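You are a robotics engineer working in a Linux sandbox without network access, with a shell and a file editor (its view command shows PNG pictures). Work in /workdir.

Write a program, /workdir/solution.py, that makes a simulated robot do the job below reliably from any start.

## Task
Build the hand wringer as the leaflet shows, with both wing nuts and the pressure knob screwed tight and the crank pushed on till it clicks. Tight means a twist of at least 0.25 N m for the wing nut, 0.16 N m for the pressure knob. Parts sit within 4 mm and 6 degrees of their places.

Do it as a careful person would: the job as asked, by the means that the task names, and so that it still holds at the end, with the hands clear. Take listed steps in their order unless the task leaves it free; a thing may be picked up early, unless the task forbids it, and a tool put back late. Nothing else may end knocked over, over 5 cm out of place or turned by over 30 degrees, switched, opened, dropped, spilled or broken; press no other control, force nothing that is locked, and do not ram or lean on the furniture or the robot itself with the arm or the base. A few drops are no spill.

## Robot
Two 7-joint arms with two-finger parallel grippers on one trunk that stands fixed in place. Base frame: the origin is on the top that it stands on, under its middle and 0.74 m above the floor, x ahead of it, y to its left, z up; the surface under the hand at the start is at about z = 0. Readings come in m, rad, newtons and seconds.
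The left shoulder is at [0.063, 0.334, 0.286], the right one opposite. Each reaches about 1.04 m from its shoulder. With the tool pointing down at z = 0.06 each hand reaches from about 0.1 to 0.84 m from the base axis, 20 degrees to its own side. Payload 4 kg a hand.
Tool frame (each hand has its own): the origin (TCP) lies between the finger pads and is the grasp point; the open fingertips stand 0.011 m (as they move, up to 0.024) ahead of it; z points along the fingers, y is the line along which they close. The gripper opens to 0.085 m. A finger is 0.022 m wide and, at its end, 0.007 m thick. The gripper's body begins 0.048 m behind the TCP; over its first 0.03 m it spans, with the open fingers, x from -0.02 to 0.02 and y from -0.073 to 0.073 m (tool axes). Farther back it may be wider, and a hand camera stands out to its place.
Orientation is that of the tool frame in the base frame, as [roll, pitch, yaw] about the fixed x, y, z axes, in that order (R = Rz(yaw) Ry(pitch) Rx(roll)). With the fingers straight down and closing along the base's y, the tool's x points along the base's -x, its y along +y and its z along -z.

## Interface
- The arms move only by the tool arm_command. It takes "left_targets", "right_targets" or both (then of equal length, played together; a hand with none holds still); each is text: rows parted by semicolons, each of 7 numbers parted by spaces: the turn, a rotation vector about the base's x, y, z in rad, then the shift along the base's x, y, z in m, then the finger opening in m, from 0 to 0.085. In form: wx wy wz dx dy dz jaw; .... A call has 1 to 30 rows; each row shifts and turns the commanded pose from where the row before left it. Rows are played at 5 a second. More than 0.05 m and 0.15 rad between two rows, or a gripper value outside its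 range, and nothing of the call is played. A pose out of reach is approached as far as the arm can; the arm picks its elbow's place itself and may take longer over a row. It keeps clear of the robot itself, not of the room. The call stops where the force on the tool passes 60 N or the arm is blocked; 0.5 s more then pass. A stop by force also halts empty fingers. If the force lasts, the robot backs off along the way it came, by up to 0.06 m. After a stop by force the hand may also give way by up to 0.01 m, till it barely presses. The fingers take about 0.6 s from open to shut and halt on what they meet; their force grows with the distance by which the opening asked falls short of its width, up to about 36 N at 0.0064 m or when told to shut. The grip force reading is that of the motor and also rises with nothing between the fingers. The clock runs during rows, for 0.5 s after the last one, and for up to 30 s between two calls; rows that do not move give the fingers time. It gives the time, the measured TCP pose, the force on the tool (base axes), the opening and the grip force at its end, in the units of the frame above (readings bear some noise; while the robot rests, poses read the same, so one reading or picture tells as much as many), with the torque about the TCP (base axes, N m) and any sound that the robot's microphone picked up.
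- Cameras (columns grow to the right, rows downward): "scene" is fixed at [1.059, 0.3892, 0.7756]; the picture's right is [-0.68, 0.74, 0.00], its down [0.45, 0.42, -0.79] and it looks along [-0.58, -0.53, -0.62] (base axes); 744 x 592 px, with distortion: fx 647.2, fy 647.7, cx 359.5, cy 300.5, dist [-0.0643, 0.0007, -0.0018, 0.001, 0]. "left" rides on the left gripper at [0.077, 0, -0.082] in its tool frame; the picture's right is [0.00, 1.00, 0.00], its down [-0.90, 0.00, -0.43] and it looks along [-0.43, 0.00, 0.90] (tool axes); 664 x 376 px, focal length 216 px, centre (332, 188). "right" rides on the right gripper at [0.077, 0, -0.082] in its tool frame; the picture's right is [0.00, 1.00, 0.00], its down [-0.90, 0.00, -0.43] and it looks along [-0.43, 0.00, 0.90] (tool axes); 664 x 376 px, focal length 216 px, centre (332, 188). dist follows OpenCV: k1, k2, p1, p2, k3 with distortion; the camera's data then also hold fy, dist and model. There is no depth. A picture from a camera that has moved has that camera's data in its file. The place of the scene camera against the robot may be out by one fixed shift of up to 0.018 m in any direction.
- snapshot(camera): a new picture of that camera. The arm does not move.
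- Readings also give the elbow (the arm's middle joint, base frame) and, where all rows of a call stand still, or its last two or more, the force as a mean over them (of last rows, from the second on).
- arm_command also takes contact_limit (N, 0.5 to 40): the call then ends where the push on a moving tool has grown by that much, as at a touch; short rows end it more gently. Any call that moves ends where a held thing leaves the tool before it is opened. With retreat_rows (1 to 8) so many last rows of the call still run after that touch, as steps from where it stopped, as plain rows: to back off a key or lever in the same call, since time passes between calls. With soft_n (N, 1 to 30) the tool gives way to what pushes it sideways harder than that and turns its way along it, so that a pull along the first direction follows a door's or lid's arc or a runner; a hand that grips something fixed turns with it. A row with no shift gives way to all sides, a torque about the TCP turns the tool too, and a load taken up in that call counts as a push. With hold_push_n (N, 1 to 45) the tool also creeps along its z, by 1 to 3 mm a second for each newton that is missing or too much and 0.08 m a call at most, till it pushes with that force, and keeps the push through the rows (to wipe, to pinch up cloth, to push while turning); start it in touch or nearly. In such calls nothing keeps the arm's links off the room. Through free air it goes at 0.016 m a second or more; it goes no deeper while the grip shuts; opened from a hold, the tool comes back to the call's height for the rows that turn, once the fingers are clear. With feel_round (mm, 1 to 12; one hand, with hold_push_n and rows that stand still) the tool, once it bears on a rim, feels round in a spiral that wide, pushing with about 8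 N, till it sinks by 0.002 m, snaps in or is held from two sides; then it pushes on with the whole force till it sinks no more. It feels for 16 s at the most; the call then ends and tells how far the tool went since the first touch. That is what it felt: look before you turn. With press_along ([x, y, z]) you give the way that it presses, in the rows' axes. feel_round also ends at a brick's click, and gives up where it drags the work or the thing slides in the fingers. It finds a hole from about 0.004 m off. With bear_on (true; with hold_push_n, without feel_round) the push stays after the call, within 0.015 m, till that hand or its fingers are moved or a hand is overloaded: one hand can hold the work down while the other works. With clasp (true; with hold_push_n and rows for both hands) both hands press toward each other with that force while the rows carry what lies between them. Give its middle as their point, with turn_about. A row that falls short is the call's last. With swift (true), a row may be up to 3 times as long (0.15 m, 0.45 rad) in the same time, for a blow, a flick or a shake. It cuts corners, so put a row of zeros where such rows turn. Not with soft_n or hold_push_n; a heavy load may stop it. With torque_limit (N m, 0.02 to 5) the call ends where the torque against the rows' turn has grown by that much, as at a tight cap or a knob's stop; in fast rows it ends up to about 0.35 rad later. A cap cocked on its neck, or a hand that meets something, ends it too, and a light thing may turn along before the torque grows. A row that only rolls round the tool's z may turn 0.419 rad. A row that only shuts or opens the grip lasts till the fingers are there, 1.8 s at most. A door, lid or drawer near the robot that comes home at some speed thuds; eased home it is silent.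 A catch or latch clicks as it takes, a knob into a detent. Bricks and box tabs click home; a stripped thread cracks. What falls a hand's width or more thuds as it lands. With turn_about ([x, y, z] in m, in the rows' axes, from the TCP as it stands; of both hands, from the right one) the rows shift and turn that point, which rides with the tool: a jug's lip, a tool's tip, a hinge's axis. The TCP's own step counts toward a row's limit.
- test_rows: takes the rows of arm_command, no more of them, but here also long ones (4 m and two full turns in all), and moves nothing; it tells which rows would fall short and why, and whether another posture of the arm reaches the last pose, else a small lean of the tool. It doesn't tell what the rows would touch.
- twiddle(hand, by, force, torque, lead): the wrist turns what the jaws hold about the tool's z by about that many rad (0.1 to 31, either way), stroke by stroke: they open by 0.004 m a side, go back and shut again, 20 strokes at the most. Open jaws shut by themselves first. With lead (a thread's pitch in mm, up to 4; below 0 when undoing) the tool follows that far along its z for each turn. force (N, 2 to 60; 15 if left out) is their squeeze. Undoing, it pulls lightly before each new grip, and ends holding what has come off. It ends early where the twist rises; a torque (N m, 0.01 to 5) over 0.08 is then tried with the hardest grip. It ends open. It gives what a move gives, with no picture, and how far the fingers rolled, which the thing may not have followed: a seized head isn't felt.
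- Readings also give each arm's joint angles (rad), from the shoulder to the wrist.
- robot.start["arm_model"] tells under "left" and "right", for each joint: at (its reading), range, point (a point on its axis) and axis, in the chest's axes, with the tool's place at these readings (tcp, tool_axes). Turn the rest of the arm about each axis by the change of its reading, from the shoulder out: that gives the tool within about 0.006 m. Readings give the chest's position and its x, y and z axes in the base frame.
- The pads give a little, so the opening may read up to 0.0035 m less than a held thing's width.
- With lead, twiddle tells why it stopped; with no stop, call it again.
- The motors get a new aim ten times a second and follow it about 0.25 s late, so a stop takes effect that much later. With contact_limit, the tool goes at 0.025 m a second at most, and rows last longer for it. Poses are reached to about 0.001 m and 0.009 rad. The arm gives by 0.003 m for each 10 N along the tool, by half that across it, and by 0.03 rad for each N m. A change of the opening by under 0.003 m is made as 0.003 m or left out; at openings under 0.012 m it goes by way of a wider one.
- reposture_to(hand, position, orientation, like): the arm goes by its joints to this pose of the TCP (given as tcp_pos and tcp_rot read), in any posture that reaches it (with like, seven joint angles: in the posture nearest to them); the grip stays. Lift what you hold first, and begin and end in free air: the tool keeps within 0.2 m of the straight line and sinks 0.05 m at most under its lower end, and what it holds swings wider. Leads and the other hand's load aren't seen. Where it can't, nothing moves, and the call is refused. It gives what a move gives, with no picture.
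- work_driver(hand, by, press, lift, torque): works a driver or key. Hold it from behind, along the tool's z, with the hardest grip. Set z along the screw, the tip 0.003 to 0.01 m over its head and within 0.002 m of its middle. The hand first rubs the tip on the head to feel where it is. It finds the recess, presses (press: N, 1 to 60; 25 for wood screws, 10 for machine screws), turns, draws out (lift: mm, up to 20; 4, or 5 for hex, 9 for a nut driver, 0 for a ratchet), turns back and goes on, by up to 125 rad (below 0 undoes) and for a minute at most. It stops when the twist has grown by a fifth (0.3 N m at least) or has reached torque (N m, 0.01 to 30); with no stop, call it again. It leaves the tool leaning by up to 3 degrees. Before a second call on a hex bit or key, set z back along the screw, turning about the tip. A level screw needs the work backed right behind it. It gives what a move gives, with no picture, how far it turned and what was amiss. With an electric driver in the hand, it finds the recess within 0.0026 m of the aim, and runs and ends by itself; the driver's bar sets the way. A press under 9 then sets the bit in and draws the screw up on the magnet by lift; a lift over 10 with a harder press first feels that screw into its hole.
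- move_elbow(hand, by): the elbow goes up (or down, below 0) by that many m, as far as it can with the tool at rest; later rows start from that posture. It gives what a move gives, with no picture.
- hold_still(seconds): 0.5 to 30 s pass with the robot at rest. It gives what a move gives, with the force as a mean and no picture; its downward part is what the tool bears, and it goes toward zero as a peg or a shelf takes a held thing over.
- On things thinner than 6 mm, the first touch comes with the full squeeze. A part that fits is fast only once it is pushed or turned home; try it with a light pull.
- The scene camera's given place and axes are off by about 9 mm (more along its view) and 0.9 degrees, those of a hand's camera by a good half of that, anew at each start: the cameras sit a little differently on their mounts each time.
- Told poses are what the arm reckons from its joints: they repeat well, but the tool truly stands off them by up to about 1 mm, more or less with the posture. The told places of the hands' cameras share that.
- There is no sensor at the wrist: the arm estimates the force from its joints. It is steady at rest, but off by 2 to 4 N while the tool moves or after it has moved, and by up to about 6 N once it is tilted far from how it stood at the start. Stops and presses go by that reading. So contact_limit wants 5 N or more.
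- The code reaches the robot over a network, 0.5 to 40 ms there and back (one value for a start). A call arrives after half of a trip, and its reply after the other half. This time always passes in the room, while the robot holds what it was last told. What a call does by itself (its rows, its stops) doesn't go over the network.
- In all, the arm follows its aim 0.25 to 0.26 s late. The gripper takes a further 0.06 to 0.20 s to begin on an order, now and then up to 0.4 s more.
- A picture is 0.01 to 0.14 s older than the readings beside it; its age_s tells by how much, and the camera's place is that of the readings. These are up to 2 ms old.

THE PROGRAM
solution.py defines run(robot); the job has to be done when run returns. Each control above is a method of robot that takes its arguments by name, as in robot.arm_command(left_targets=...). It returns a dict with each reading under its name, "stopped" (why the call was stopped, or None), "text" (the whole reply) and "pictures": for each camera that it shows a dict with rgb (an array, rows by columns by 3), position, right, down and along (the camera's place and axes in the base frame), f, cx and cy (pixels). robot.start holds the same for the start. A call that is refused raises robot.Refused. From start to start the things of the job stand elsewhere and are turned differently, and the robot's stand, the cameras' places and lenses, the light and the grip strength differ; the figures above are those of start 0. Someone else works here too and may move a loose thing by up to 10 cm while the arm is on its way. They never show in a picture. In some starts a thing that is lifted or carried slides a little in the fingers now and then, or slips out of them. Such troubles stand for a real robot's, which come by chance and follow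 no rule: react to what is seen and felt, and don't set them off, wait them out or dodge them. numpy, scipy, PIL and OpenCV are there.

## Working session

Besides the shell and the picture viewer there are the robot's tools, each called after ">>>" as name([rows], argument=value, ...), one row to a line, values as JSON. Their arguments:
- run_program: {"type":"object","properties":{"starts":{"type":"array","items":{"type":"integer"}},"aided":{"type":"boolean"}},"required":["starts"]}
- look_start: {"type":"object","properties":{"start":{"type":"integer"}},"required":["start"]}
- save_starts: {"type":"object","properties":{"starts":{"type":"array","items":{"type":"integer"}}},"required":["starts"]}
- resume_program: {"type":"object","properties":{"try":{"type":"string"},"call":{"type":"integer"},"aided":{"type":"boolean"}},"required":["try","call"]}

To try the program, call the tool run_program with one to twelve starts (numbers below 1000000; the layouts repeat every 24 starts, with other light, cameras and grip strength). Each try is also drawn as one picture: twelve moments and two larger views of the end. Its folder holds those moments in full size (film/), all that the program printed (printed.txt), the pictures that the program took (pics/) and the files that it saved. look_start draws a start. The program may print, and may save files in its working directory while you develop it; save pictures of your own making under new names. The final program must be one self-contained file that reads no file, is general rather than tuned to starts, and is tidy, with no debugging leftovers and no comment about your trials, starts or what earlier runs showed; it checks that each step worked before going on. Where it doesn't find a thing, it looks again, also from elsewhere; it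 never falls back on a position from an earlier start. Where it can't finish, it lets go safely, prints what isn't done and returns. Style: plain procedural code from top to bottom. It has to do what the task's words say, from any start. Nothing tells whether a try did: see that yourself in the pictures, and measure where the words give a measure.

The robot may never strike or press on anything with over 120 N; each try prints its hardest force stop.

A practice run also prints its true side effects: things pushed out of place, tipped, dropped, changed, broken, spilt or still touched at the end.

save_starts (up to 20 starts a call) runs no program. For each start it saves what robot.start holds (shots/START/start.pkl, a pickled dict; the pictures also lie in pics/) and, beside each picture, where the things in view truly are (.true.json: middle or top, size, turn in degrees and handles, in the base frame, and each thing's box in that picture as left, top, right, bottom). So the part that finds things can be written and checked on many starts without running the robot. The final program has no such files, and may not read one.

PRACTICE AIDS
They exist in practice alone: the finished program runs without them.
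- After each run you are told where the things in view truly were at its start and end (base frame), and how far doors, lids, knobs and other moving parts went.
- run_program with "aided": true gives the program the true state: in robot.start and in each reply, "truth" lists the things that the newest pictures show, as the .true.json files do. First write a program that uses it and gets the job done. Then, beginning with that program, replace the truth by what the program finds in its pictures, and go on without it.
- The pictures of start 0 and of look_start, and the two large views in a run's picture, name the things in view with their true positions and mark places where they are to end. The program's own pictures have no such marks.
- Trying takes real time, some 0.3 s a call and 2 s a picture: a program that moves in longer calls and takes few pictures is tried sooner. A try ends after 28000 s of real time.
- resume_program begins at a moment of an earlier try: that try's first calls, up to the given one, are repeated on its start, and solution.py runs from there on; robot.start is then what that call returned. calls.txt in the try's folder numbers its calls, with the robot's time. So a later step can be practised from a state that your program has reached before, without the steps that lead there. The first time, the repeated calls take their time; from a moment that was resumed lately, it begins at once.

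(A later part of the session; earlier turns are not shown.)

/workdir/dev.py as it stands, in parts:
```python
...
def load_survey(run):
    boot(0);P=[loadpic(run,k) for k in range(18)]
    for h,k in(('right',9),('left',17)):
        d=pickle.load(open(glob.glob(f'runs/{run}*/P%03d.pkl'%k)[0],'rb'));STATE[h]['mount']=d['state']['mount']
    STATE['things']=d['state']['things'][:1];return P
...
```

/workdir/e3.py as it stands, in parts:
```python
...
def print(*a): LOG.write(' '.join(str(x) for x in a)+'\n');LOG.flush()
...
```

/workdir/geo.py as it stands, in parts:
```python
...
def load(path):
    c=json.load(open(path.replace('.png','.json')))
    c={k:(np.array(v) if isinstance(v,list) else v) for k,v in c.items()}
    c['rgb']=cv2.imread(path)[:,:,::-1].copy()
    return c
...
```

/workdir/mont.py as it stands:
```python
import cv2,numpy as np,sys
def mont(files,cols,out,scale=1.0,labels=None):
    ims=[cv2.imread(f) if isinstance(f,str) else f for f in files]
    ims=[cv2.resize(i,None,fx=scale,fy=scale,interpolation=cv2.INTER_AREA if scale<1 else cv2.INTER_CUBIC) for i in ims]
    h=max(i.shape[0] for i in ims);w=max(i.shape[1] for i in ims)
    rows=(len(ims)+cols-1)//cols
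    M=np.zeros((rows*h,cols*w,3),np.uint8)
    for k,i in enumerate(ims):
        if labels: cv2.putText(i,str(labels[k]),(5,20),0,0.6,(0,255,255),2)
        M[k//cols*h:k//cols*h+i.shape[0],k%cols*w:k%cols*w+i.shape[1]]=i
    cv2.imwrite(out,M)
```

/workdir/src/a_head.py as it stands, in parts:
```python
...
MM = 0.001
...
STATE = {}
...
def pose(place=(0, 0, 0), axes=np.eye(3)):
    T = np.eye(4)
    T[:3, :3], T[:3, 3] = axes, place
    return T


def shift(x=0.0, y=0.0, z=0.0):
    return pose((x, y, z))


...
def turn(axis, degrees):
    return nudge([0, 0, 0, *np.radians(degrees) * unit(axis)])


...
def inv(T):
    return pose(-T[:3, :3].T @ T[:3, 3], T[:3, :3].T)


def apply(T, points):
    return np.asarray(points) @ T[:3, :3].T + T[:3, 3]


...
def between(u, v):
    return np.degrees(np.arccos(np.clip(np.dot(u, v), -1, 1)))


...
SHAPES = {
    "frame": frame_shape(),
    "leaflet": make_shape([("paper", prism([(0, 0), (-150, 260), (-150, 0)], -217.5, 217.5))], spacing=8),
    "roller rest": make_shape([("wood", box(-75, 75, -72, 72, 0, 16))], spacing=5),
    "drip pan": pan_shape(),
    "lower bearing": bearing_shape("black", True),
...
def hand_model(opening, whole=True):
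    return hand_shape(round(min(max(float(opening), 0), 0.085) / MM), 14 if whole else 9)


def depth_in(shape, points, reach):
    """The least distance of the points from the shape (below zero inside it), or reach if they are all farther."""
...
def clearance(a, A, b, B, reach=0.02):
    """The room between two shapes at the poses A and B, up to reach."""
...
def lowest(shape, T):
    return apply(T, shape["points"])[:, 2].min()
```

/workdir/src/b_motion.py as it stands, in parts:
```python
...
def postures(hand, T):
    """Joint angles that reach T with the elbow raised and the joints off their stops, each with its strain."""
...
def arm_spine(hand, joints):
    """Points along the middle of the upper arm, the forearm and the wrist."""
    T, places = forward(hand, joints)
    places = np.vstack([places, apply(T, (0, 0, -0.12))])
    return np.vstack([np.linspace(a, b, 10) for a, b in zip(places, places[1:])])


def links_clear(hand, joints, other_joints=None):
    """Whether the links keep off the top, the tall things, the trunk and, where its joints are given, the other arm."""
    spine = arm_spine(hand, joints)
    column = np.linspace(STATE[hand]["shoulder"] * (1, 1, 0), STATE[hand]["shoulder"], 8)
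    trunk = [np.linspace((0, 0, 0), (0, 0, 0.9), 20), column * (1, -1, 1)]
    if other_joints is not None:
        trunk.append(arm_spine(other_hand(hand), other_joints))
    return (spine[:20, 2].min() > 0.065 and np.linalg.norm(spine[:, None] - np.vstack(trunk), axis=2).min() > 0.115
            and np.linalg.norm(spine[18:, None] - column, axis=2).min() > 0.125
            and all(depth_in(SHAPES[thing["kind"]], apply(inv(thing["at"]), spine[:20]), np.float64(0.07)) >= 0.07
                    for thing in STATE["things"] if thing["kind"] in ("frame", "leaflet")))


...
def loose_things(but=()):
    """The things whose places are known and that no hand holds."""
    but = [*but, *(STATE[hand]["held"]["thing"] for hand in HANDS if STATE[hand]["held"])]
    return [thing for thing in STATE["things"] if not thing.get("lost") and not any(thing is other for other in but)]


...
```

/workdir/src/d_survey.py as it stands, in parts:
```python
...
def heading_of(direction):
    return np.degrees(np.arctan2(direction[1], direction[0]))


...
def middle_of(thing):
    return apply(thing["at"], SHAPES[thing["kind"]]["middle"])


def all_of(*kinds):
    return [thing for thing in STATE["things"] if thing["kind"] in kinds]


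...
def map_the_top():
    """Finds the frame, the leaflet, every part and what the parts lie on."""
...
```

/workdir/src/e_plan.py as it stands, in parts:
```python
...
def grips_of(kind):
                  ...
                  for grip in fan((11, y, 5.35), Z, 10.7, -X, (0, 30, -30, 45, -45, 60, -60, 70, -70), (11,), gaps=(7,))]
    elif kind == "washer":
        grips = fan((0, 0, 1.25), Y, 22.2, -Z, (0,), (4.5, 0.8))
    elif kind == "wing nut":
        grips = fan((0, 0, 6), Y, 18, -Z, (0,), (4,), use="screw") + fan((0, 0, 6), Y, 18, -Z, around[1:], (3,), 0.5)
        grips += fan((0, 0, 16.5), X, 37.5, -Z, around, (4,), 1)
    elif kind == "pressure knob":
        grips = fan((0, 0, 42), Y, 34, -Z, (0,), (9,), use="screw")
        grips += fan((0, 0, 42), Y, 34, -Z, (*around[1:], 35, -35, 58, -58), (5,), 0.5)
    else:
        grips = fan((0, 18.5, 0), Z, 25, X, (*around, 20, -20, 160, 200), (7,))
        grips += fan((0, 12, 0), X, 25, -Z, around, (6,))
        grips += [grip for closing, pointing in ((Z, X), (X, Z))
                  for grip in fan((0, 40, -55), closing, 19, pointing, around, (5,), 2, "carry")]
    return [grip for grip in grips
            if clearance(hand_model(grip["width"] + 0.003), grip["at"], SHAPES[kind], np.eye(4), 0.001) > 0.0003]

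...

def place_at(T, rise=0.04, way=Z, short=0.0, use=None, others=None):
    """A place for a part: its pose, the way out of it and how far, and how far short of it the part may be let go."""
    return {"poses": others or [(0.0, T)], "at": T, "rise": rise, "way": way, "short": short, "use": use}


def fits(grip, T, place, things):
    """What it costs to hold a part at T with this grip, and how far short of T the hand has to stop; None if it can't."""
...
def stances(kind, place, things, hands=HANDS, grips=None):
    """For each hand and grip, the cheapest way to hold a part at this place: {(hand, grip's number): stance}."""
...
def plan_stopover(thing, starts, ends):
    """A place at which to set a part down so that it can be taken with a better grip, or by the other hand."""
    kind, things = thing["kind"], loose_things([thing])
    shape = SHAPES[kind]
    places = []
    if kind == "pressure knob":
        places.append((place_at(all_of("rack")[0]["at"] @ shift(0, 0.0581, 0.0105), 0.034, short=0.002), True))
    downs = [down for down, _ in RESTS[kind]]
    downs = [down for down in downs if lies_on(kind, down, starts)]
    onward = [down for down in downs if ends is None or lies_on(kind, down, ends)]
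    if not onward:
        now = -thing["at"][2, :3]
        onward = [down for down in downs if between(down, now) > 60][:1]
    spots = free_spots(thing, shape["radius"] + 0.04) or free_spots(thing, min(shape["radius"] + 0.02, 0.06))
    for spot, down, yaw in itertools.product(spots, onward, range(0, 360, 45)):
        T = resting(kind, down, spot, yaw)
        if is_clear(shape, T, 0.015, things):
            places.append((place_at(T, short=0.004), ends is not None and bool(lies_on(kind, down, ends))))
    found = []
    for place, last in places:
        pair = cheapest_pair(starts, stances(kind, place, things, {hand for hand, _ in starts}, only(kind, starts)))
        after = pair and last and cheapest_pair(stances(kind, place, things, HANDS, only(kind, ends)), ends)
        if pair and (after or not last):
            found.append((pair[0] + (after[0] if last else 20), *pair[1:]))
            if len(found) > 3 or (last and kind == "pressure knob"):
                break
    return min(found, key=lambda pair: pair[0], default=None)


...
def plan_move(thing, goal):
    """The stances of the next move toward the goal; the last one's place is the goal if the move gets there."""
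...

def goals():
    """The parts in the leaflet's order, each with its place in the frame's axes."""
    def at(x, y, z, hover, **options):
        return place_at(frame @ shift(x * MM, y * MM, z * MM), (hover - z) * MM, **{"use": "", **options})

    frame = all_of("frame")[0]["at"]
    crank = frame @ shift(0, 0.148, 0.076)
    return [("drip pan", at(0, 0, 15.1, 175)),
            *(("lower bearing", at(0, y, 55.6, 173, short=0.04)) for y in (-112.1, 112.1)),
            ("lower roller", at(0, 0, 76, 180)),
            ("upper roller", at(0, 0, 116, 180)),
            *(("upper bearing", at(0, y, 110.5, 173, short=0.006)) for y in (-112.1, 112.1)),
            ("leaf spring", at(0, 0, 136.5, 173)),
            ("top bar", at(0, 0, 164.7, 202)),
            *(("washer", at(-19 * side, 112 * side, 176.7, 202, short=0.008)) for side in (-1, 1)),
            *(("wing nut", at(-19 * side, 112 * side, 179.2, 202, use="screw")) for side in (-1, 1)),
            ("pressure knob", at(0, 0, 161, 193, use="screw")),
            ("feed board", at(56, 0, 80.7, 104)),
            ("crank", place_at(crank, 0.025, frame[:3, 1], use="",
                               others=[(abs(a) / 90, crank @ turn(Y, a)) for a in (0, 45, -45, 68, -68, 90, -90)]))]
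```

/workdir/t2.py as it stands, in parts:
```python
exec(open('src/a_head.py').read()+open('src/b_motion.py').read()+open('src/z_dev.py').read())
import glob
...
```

```bash
cd /workdir && sed -i 's/110.5, 173, short=0.006/110.5, 173, short=0.024/' src/e_plan.py && cat > t7.py <<'EOF'
exec(open('dev.py').read())
run='006_start24'
P=load_survey(run);STATE['things'],STATE['top']=pickle.load(open('v/%s.state'%run,'rb'))
G=goals()
def why(kind,grip,T,things):
    hand=T@grip['at'];op=hand_model(grip['opening'])
    return 'low %.1f %.1f'%(lowest(hand_model(grip['width']),hand)/MM,lowest(op,hand)/MM),[(t['kind'],round(clearance(op,hand,SHAPES[t['kind']],t['at'],0.006)/MM,1)) for t in things if clearance(op,hand,SHAPES[t['kind']],t['at'],0.006)<0.006]
for t in STATE['things']:print(t['kind'],middle_of(t),heading_of(t['at'][:3,0]).round(),t['at'][2,:3])
for i,(kind,goal) in enumerate(G):
    th=[t for t in all_of(kind) if not t.get('fitted')][0]
    things=loose_things([th])
    if kind=='top bar':
        g=grips_of(kind)[0];T=th['at']@g['at'];print(T)
        q,s=postures('right',T);print(len(q),[links_clear('right',x) for x in q[s.argsort()[:12]]],fits(g,th['at'],place_at(th['at']),things))
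        print(arm_spine('right',q[s.argmin()]))
    if kind=='pressure knob':
        st=stances(kind,place_at(th['at']),things)
        for k,v in st.items():print(k,v['cost'],v['grip']['at'][:3,2])
        pl=place_at(all_of("rack")[0]["at"] @ shift(0, 0.0581, 0.0105), 0.034, short=0.002)
        st=stances(kind,pl,things)
        for k,v in st.items():print('sock',k,v['cost'],v['grip']['at'][:3,2])
        st=stances(kind,goal,things)
        for k,v in st.items():print('goal',k,v['cost'],v['grip']['at'][:3,2])
    th['at']=goal['at'];th['fitted']=True
EOF
python3 t7.py
```

```text
frame [ 0.338 -0.29   0.097] -0.0 [0.    0.001 1.   ]
leaflet [ 0.099 -0.631  0.13 ] -7.0 [-0.  0.  1.]
top bar [ 0.356 -0.771  0.01 ] 104.0 [-0. -0.  1.]
feed board [ 0.312 -0.044  0.005] -71.0 [-0.  0.  1.]
leaf spring [0.373 0.064 0.01 ] -92.0 [-0. -0.  1.]
lower roller [ 0.364 -0.538  0.026] 93.0 [-0.  0.  1.]
upper roller [ 0.385 -0.617  0.025] 93.0 [-0.  0.  1.]
drip pan [0.475 0.198 0.01 ] 67.0 [ 0. -0.  1.]
upper bearing [ 0.548 -0.532  0.011] 74.0 [-0.006 -0.002  1.   ]
upper bearing [ 0.571 -0.596  0.012] 114.0 [-0.009 -0.002  1.   ]
wing nut [ 0.491 -0.345  0.01 ] 140.0 [0.    0.015 1.   ]
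lower bearing [ 0.369 -0.457  0.012] 62.0 [0.005 0.    1.   ]
pressure knob [ 0.47  -0.253  0.016] -165.0 [-1.    0.    0.02]
crank [0.561 0.022 0.012] 45.0 [-1.     0.024  0.013]
lower bearing [ 0.453 -0.41   0.015] 160.0 [-0.007  0.021  1.   ]
washer [ 0.561 -0.223  0.017] 0.0 [ 0.    -0.001  1.   ]
washer [ 0.56  -0.277  0.017] 0.0 [0.    0.003 1.   ]
wing nut [ 0.498 -0.148  0.01 ] 93.0 [0.014 0.009 1.   ]
rack [ 0.561 -0.215  0.017] -1.0 [-0. -0.  1.]
roller rest [ 0.383 -0.577  0.008] 93.0 [0. 0. 1.]
[[-0.968 -0.25   0.     0.356]
 [-0.25   0.968 -0.    -0.771]
 [-0.    -0.    -1.     0.021]
 [ 0.     0.     0.     1.   ]]
65 [False, False, False, False, False, False, False, False, False, False, False, False] (np.float64(1.449814161634447e-07), np.float64(0.0))
[[ 0.062 -0.335  0.286]
 [ 0.082 -0.364  0.317]
 [ 0.101 -0.393  0.348]
 [ 0.121 -0.422  0.379]
 [ 0.14  -0.451  0.41 ]
 [ 0.16  -0.48   0.441]
 [ 0.179 -0.509  0.472]
 [ 0.199 -0.538  0.503]
 [ 0.218 -0.567  0.534]
 [ 0.238 -0.596  0.565]
 [ 0.238 -0.596  0.565]
 [ 0.251 -0.616  0.539]
 [ 0.264 -0.635  0.513]
 [ 0.277 -0.655  0.487]
 [ 0.29  -0.674  0.461]
 [ 0.303 -0.693  0.435]
 [ 0.316 -0.713  0.409]
 [ 0.329 -0.732  0.383]
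 [ 0.342 -0.752  0.357]
 [ 0.356 -0.771  0.331]
 [ 0.356 -0.771  0.331]
 [ 0.356 -0.771  0.31 ]
 [ 0.356 -0.771  0.289]
 [ 0.356 -0.771  0.268]
 [ 0.356 -0.771  0.247]
 [ 0.356 -0.771  0.226]
 [ 0.356 -0.771  0.205]
 [ 0.356 -0.771  0.184]
 [ 0.356 -0.771  0.163]
 [ 0.356 -0.771  0.141]]
('right', 8) 0.09973445536776301 [-1.  0. -0.]
('right', 9) 0.000798417125324308 [-1.  0. -0.]
('right', 10) 0.09973445536776301 [-1.  0. -0.]
('right', 11) 0.000798417125324308 [-1.  0. -0.]
('right', 24) 0.000798417125324308 [1. 0. 0.]
('right', 25) 0.09973445536776301 [1. 0. 0.]
('right', 26) 0.000798417125324308 [1. 0. 0.]
('right', 27) 0.09973445536776301 [1. 0. 0.]
sock ('right', 0) 1.737726137298329e-07 [ 0.  0. -1.]
sock ('left', 0) 0.06321319125118133 [ 0.  0. -1.]
sock ('right', 1) 1.737726137298329e-07 [ 0.  0. -1.]
sock ('left', 1) 0.06321319125118133 [ 0.  0. -1.]
sock ('right', 2) 1.737726137298329e-07 [ 0.  0. -1.]
sock ('left', 2) 0.06321319125118133 [ 0.  0. -1.]
sock ('right', 3) 1.737726137298329e-07 [ 0.  0. -1.]
sock ('left', 3) 0.06321319125118133 [ 0.  0. -1.]
sock ('left', 4) 1.2926062558181415 [-0.707  0.    -0.707]
sock ('right', 4) 1.2794941021726962 [-0.707  0.    -0.707]
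sock ('left', 5) 1.2926062558181415 [-0.707  0.    -0.707]
sock ('right', 5) 1.2794941021726962 [-0.707  0.    -0.707]
sock ('left', 6) 1.2926062558181415 [-0.707  0.    -0.707]
sock ('right', 6) 1.2794941021726962 [-0.707  0.    -0.707]
sock ('left', 7) 1.2926062558181415 [-0.707  0.    -0.707]
sock ('right', 7) 1.2794941021726962 [-0.707  0.    -0.707]
sock ('right', 28) 1.2794941021726973 [ 0.707  0.    -0.707]
sock ('left', 28) 1.2926062558181424 [ 0.707  0.    -0.707]
sock ('right', 29) 1.2794941021726973 [ 0.707  0.    -0.707]
sock ('left', 29) 1.2926062558181424 [ 0.707  0.    -0.707]
sock ('right', 30) 1.2794941021726973 [ 0.707  0.    -0.707]
sock ('left', 30) 1.2926062558181424 [ 0.707  0.    -0.707]
sock ('right', 31) 1.2794941021726973 [ 0.707  0.    -0.707]
sock ('left', 31) 1.2926062558181424 [ 0.707  0.    -0.707]
sock ('left', 32) 0.7826625887012557 [-0.574  0.    -0.819]
sock ('right', 32) 0.7725380316848282 [-0.574  0.    -0.819]
sock ('left', 33) 0.7826625887012557 [-0.574  0.    -0.819]
sock ('right', 33) 0.7725380316848282 [-0.574  0.    -0.819]
sock ('left', 34) 0.7826625887012557 [-0.574  0.    -0.819]
sock ('right', 34) 0.7725380316848282 [-0.574  0.    -0.819]
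sock ('left', 35) 0.7826625887012557 [-0.574  0.    -0.819]
sock ('right', 35) 0.7725380316848282 [-0.574  0.    -0.819]
sock ('right', 36) 0.7725380316848282 [ 0.574  0.    -0.819]
sock ('left', 36) 0.7826625887012557 [ 0.574  0.    -0.819]
sock ('right', 37) 0.7725380316848282 [ 0.574  0.    -0.819]
sock ('left', 37) 0.7826625887012557 [ 0.574  0.    -0.819]
sock ('right', 38) 0.7725380316848282 [ 0.574  0.    -0.819]
sock ('left', 38) 0.7826625887012557 [ 0.574  0.    -0.819]
sock ('right', 39) 0.7725380316848282 [ 0.574  0.    -0.819]
sock ('left', 39) 0.7826625887012557 [ 0.574  0.    -0.819]
sock ('left', 40) 2.112055713709419 [-0.848  0.    -0.53 ]
sock ('right', 40) 2.1256458013093833 [-0.848  0.    -0.53 ]
sock ('left', 41) 2.154161904649585 [-0.848  0.    -0.53 ]
sock ('right', 41) 2.1256458013093833 [-0.848  0.    -0.53 ]
sock ('left', 42) 2.112055713709419 [-0.848  0.    -0.53 ]
sock ('right', 42) 2.1256458013093833 [-0.848  0.    -0.53 ]
sock ('left', 43) 2.154161904649585 [-0.848  0.    -0.53 ]
sock ('right', 43) 2.1256458013093833 [-0.848  0.    -0.53 ]
sock ('right', 44) 2.1256458013093833 [ 0.848  0.    -0.53 ]
sock ('left', 44) 2.1541619046495857 [ 0.848  0.    -0.53 ]
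sock ('right', 45) 2.1256458013093833 [ 0.848  0.    -0.53 ]
sock ('left', 45) 2.112055713709419 [ 0.848  0.    -0.53 ]
sock ('right', 46) 2.1256458013093833 [ 0.848  0.    -0.53 ]
sock ('left', 46) 2.1541619046495857 [ 0.848  0.    -0.53 ]
sock ('right', 47) 2.1256458013093833 [ 0.848  0.    -0.53 ]
sock ('left', 47) 2.112055713709419 [ 0.848  0.    -0.53 ]
goal ('right', 0) 0.024700934424791217 [ 0.  0. -1.]
goal ('right', 1) 0.024700934424791217 [ 0.  0. -1.]
goal ('right', 2) 0.024700934424791217 [ 0.  0. -1.]
goal ('right', 3) 0.024700934424791217 [ 0.  0. -1.]
```

```bash
cd /workdir && cat > t7.py <<'EOF'
exec(open('dev.py').read())
run='006_start24'
P=load_survey(run);STATE['things'],STATE['top']=pickle.load(open('v/%s.state'%run,'rb'))
G=goals()
def why(kind,grip,T,things):
    hand=T@grip['at'];op=hand_model(grip['opening'])
    return 'low %.1f %.1f'%(lowest(hand_model(grip['width']),hand)/MM,lowest(op,hand)/MM),[(t['kind'],round(clearance(op,hand,SHAPES[t['kind']],t['at'],0.006)/MM,1)) for t in things if clearance(op,hand,SHAPES[t['kind']],t['at'],0.006)<0.006]
for i,(kind,goal) in enumerate(G):
    th=[t for t in all_of(kind) if not t.get('fitted')][0]
    things=loose_things([th])
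    if kind=='pressure knob':
        print(th['at'])
        for g in grips_of(kind)[28:]:print(g['at'][:3,2],(th['at']@g['at'])[:3,2],why(kind,g,th['at'],things))
    th['at']=goal['at'];th['fitted']=True
EOF
python3 t7.py
```

```text
[[-0.019  0.239 -0.971  0.495]
 [-0.005 -0.971 -0.239 -0.247]
 [-1.     0.     0.02   0.015]
 [ 0.     0.     0.     1.   ]]
[ 0.707  0.    -0.707] [ 0.673  0.165 -0.721] ('low 4.7 6.1', [('top bar', np.float64(-39.6)), ('leaf spring', np.float64(-24.7)), ('lower roller', np.float64(-18.1)), ('upper roller', np.float64(-26.1)), ('drip pan', np.float64(5.8))])
[ 0.707  0.    -0.707] [ 0.673  0.165 -0.721] ('low 4.7 6.1', [('top bar', np.float64(-39.6)), ('leaf spring', np.float64(-24.7)), ('lower roller', np.float64(-17.5)), ('upper roller', np.float64(-26.1)), ('drip pan', np.float64(-10.8))])
[ 0.707  0.    -0.707] [ 0.673  0.165 -0.721] ('low 4.7 5.3', [('top bar', np.float64(-39.6)), ('leaf spring', np.float64(-24.7)), ('lower roller', np.float64(-18.1)), ('upper roller', np.float64(-26.1)), ('drip pan', np.float64(5.8))])
[ 0.707  0.    -0.707] [ 0.673  0.165 -0.721] ('low 4.7 5.3', [('top bar', np.float64(-39.6)), ('leaf spring', np.float64(-24.7)), ('lower roller', np.float64(-17.5)), ('upper roller', np.float64(-26.1)), ('drip pan', np.float64(-10.8))])
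[-0.574  0.    -0.819] [0.806 0.199 0.557] ('low -217.2 -217.2', [('frame', np.float64(-7.4)), ('drip pan', np.float64(-10.6))])
[-0.574  0.    -0.819] [0.806 0.199 0.557] ('low -217.2 -217.2', [('frame', np.float64(-7.2)), ('drip pan', np.float64(3.3))])
[-0.574  0.    -0.819] [0.806 0.199 0.557] ('low -217.2 -217.2', [('frame', np.float64(-7.4)), ('drip pan', np.float64(-10.6))])
[-0.574  0.    -0.819] [0.806 0.199 0.557] ('low -217.2 -217.2', [('frame', np.float64(-7.2)), ('drip pan', np.float64(3.3))])
[ 0.574  0.    -0.819] [ 0.784  0.193 -0.59 ] ('low 4.1 5.2', [('frame', np.float64(5.2)), ('top bar', np.float64(-22.7)), ('leaf spring', np.float64(-20.2)), ('lower roller', np.float64(-26.9)), ('upper roller', np.float64(-33.0)), ('drip pan', np.float64(-9.8))])
[ 0.574  0.    -0.819] [ 0.784  0.193 -0.59 ] ('low 3.7 3.7', [('frame', np.float64(-7.4)), ('top bar', np.float64(-20.9)), ('leaf spring', np.float64(-20.2)), ('lower roller', np.float64(-26.9)), ('upper roller', np.float64(-33.0)), ('drip pan', np.float64(-10.4))])
[ 0.574  0.    -0.819] [ 0.784  0.193 -0.59 ] ('low 4.1 4.6', [('frame', np.float64(5.2)), ('top bar', np.float64(-22.7)), ('leaf spring', np.float64(-20.2)), ('lower roller', np.float64(-26.9)), ('upper roller', np.float64(-33.0)), ('drip pan', np.float64(-9.8))])
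[ 0.574  0.    -0.819] [ 0.784  0.193 -0.59 ] ('low 3.7 3.7', [('frame', np.float64(-7.4)), ('top bar', np.float64(-20.9)), ('leaf spring', np.float64(-20.2)), ('lower roller', np.float64(-26.9)), ('upper roller', np.float64(-33.0)), ('drip pan', np.float64(-10.4))])
[-0.848  0.    -0.53 ] [0.531 0.131 0.837] ('low -301.5 -301.5', [('frame', np.float64(3.8))])
[-0.848  0.    -0.53 ] [0.531 0.131 0.837] ('low -301.5 -301.5', [('frame', np.float64(3.8))])
[-0.848  0.    -0.53 ] [0.531 0.131 0.837] ('low -301.5 -301.5', [('frame', np.float64(3.2))])
[-0.848  0.    -0.53 ] [0.531 0.131 0.837] ('low -301.5 -301.5', [('frame', np.float64(3.2))])
[ 0.848  0.    -0.53 ] [ 0.498  0.122 -0.858] ('low 6.0 7.6', [('top bar', np.float64(-28.0)), ('leaf spring', np.float64(-5.0)), ('lower roller', np.float64(2.2)), ('upper roller', np.float64(-14.3))])
[ 0.848  0.    -0.53 ] [ 0.498  0.122 -0.858] ('low 6.0 7.6', [('top bar', np.float64(-28.0)), ('leaf spring', np.float64(-19.0)), ('lower roller', np.float64(-14.4)), ('upper roller', np.float64(-10.6))])
[ 0.848  0.    -0.53 ] [ 0.498  0.122 -0.858] ('low 6.0 6.7', [('top bar', np.float64(-28.0)), ('leaf spring', np.float64(-5.0)), ('lower roller', np.float64(2.2)), ('upper roller', np.float64(-14.3))])
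[ 0.848  0.    -0.53 ] [ 0.498  0.122 -0.858] ('low 6.0 6.7', [('top bar', np.float64(-28.0)), ('leaf spring', np.float64(-19.0)), ('lower roller', np.float64(-14.4)), ('upper roller', np.float64(-10.6))])
```

```bash
cd /workdir && python3 - <<'EOF'
import re
p='src/b_motion.py';s=open(p).read()
s=s.replace('''            and all(depth_in(SHAPES[thing["kind"]], apply(inv(thing["at"]), spine[:20]), np.float64(0.07)) >= 0.07
                    for thing in STATE["things"] if thing["kind"] in ("frame", "leaflet")))''','''            and all(depth_in(SHAPES[thing["kind"]], apply(inv(thing["at"]), spine[2:20]), np.float64(0.1)) > 0.065
                    for thing in STATE["things"] if thing["kind"] in ("frame", "leaflet")))''')
open(p,'w').write(s)

p='src/e_plan.py';s=open(p).read()
s=s.replace('''(*around[1:], 35, -35, 58, -58), (5,), 0.5)''','''(*around[1:], 58, -58, 72, -72), (5,), 0.5)''')
s=s.replace('''def place_at(T, rise=0.04, way=Z, short=0.0, use=None, others=None):
    """A place for a part: its pose, the way out of it and how far, and how far short of it the part may be let go."""
    return {"poses": others or [(0.0, T)], "at": T, "rise": rise, "way": way, "short": short, "use": use}
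''','''def place_at(T, rise=0.04, way=Z, short=0.0, use=None, others=None, on=()):
    """A place for a part: its pose, the way out of it and how far, how far short of it the part may be let go, the
    grips that may be used, other poses that will do (each with its cost), and the things to measure against."""
    return {"poses": others or [(0.0, T)], "at": T, "rise": rise, "way": way, "short": short, "use": use, "on": on}
''')
s=s.replace('''    places = []
    if kind == "pressure knob":
        places.append((place_at(all_of("rack")[0]["at"] @ shift(0, 0.0581, 0.0105), 0.034, short=0.002), True))
''','''    places = []
''')
s=s.replace('''            if len(found) > 3 or (last and kind == "pressure knob"):''','''            if len(found) > 3:''')
i=s.index('def goals():')
s=s[:i]+'''STEPS = [("drip pan", 0), ("lower bearing", -1), ("lower bearing", 1), ("lower roller", 0), ("upper roller", 0),
         ("upper bearing", -1), ("upper bearing", 1), ("leaf spring", 0), ("top bar", 0), ("washer", -1), ("washer", 1),
         ("wing nut", -1), ("wing nut", 1), ("pressure knob", 0), ("feed board", 0), ("crank", 0)]
# Each kind's seat in the frame (x, y, z), the height from which it goes down, and how far it may slide by itself.
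SEATS = {"drip pan": (0, 0, 15.1, 173, 0), "lower bearing": (0, 112.1, 55.6, 173, 40), "lower roller": (0, 0, 76, 180, 0),
         "upper roller": (0, 0, 116, 180, 0), "upper bearing": (0, 112.1, 110.5, 173, 24),
         "leaf spring": (0, 0, 136.5, 173, 0), "top bar": (0, 0, 164.7, 201, 0), "washer": (-19, 112, 176.7, 202, 8),
         "wing nut": (-19, 112, 179.2, 202, 0), "pressure knob": (0, 0, 161, 193, 0), "feed board": (56, 0, 80.7, 104, 0)}


def goal_of(kind, side):
    """The place of a part in the wringer."""
    frame = all_of("frame")[0]
    if kind == "crank":
        roller = all_of("lower roller")[0]
        T = pose(apply(roller["at"], (0, 0.148, 0)), frame["at"][:3, :3])
        return place_at(T, 0.025, T[:3, 1], use="", on=[frame, roller],
                        others=[(abs(a) / 90, T @ turn(Y, a)) for a in (0, 45, -45, 68, -68, 90, -90)])
    x, y, z, top, short = np.array(SEATS[kind]) * MM
    T = frame["at"] @ shift(x * (side or 1), y * side, z)
    use = "screw" if kind in ("wing nut", "pressure knob") else ""
    on = [frame] + [bar for bar in all_of("top bar") if bar.get("fitted")]
    if kind == "pressure knob":
        T = T @ pose(apply(inv(frame["at"]), on[1]["at"][:3, 3]) * (1, 1, 0))
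    return place_at(T, top - z, short=short, use=use, on=on)


def knob_socket():
    rack = all_of("rack")[0]
    return place_at(rack["at"] @ shift(0, 0.0581, 0.0105), 0.032, short=0.002, on=[rack])
'''
open(p,'w').write(s)
EOF
cat > t6.py <<'EOF'
exec(open('dev.py').read())
import re
for run in sys.argv[1:]:
    f='v/%s.state'%run
    P=load_survey(run)
    if os.path.exists(f): STATE['things'],STATE['top']=pickle.load(open(f,'rb'))
    else:
        survey=lambda:P;t=time.time();map_the_top();print('map',time.time()-t);pickle.dump((STATE['things'],STATE['top']),open(f,'wb'))
    print(run)
    for kind,side in STEPS:
      th=[t for t in all_of(kind) if not t.get('fitted')][0]
      for goal in [knob_socket()]*(kind=='pressure knob')+[goal_of(kind,side)]:
        for leg in range(4):
            t=time.time()
            try: st=plan_move(th,goal)
            except RuntimeError as e: print('  ',kind,e);break
            if st is None: print('  ',kind,'BLOCKED');break
            a,b=st[0],st[-1];g=a['grip']
            print('  ',kind,[s['hand'][0] for s in st],'tilt',[round(between((s['at']@s['grip']['at'])[:3,2],-Z)) for s in st],'cost %.1f %.1f %.1f short %.0f'%(a['cost'],g['cost'],b['cost'],b['short']/MM),(g['at'][:3,3]/MM).round(),'' if b['place'] is goal else 'via %s'%b['at'][:3,3],'%.1fs'%(time.time()-t))
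            th['at']=b['at']
            if b['place'] is goal:break
        th['at']=goal['at']
      th['fitted']=True
EOF
python3 t6.py 006_start24; python3 - <<'EOF'
import pickle
d=pickle.load(open('/workdir/shots/0/start.pkl','rb'));print(d['arm_model']['right']['range'])
EOF
```

```text
006_start24
   drip pan ['r', 'r'] tilt [0, 0] cost 0.0 0.3 0.6 short 0 [ 0. 14. 29.]  2.7s
   lower bearing ['r', 'r'] tilt [0, 0] cost 0.1 0.1 2.8 short 28 [ 6.  0. 36.]  7.3s
   lower bearing ['r', 'r'] tilt [45, 45] cost 1.3 0.0 1.3 short 0 [16.  0. 29.]  13.1s
   lower roller ['r', 'r'] tilt [0, 0] cost 0.5 0.1 0.3 short 0 [ 0. 14. 16.]  2.0s
   upper roller ['r', 'r'] tilt [0, 0] cost 0.5 0.0 0.2 short 0 [ 0.  0. 16.]  3.6s
   upper bearing ['r', 'r'] tilt [20, 20] cost 0.2 0.1 1.4 short 14 [14.  0. 34.]  8.1s
   upper bearing ['r', 'r'] tilt [1, 0] cost 0.0 0.0 1.7 short 14 [ 0.  0. 36.]  14.6s
   leaf spring ['r', 'r'] tilt [0, 0] cost 0.0 0.0 0.1 short 0 [ 0.  0. 33.]  3.2s
   top bar ['r', 'r'] tilt [0, 0] cost 0.0 0.0 0.1 short 0 [ 0.  0. 22.]  2.0s
   washer ['r', 'r'] tilt [0, 0] cost 0.0 0.0 1.2 short 4 [ 0.  0. 21.]  2.2s
   washer ['r', 'r'] tilt [0, 0] cost 0.0 0.0 1.2 short 4 [ 0.  0. 21.]  2.1s
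   wing nut ['r', 'r'] tilt [1, 0] cost 0.0 0.0 0.5 short 0 [ 0.  0. 26.]  1.1s
   wing nut ['r', 'r'] tilt [1, 0] cost 0.5 0.0 0.5 short 0 [ 0.  0. 26.]  0.4s
   pressure knob ['r', 'r'] tilt [1, 0] cost 0.0 0.5 0.0 short 0 [18.  0. 42.] via [ 0.507 -0.408  0.017] 7.5s
   pressure knob ['r', 'r'] tilt [45, 45] cost 1.3 0.5 1.3 short 0 [13.  0. 55.]  4.5s
   pressure knob ['r', 'r'] tilt [0, 0] cost 0.0 0.0 0.0 short 0 [ 0.  0. 56.]  3.5s
   feed board ['r', 'r', 'l', 'l'] tilt [0, 0, 90, 90] cost 0.0 0.0 5.6 short 0 [ 0.  0. 24.]  2.2s
   crank ['l', 'l'] tilt [2, 45] cost 0.0 0.0 1.8 short 0 [-17.  18.   0.]  2.8s
[[-3.05433, 3.05433], [-2.19911, 2.19911], [-3.05433, 3.05433], [0.03491, 2.53073], [-3.05433, 3.05433], [-2.04204, 2.04204], [-3.05433, 3.05433]]
```

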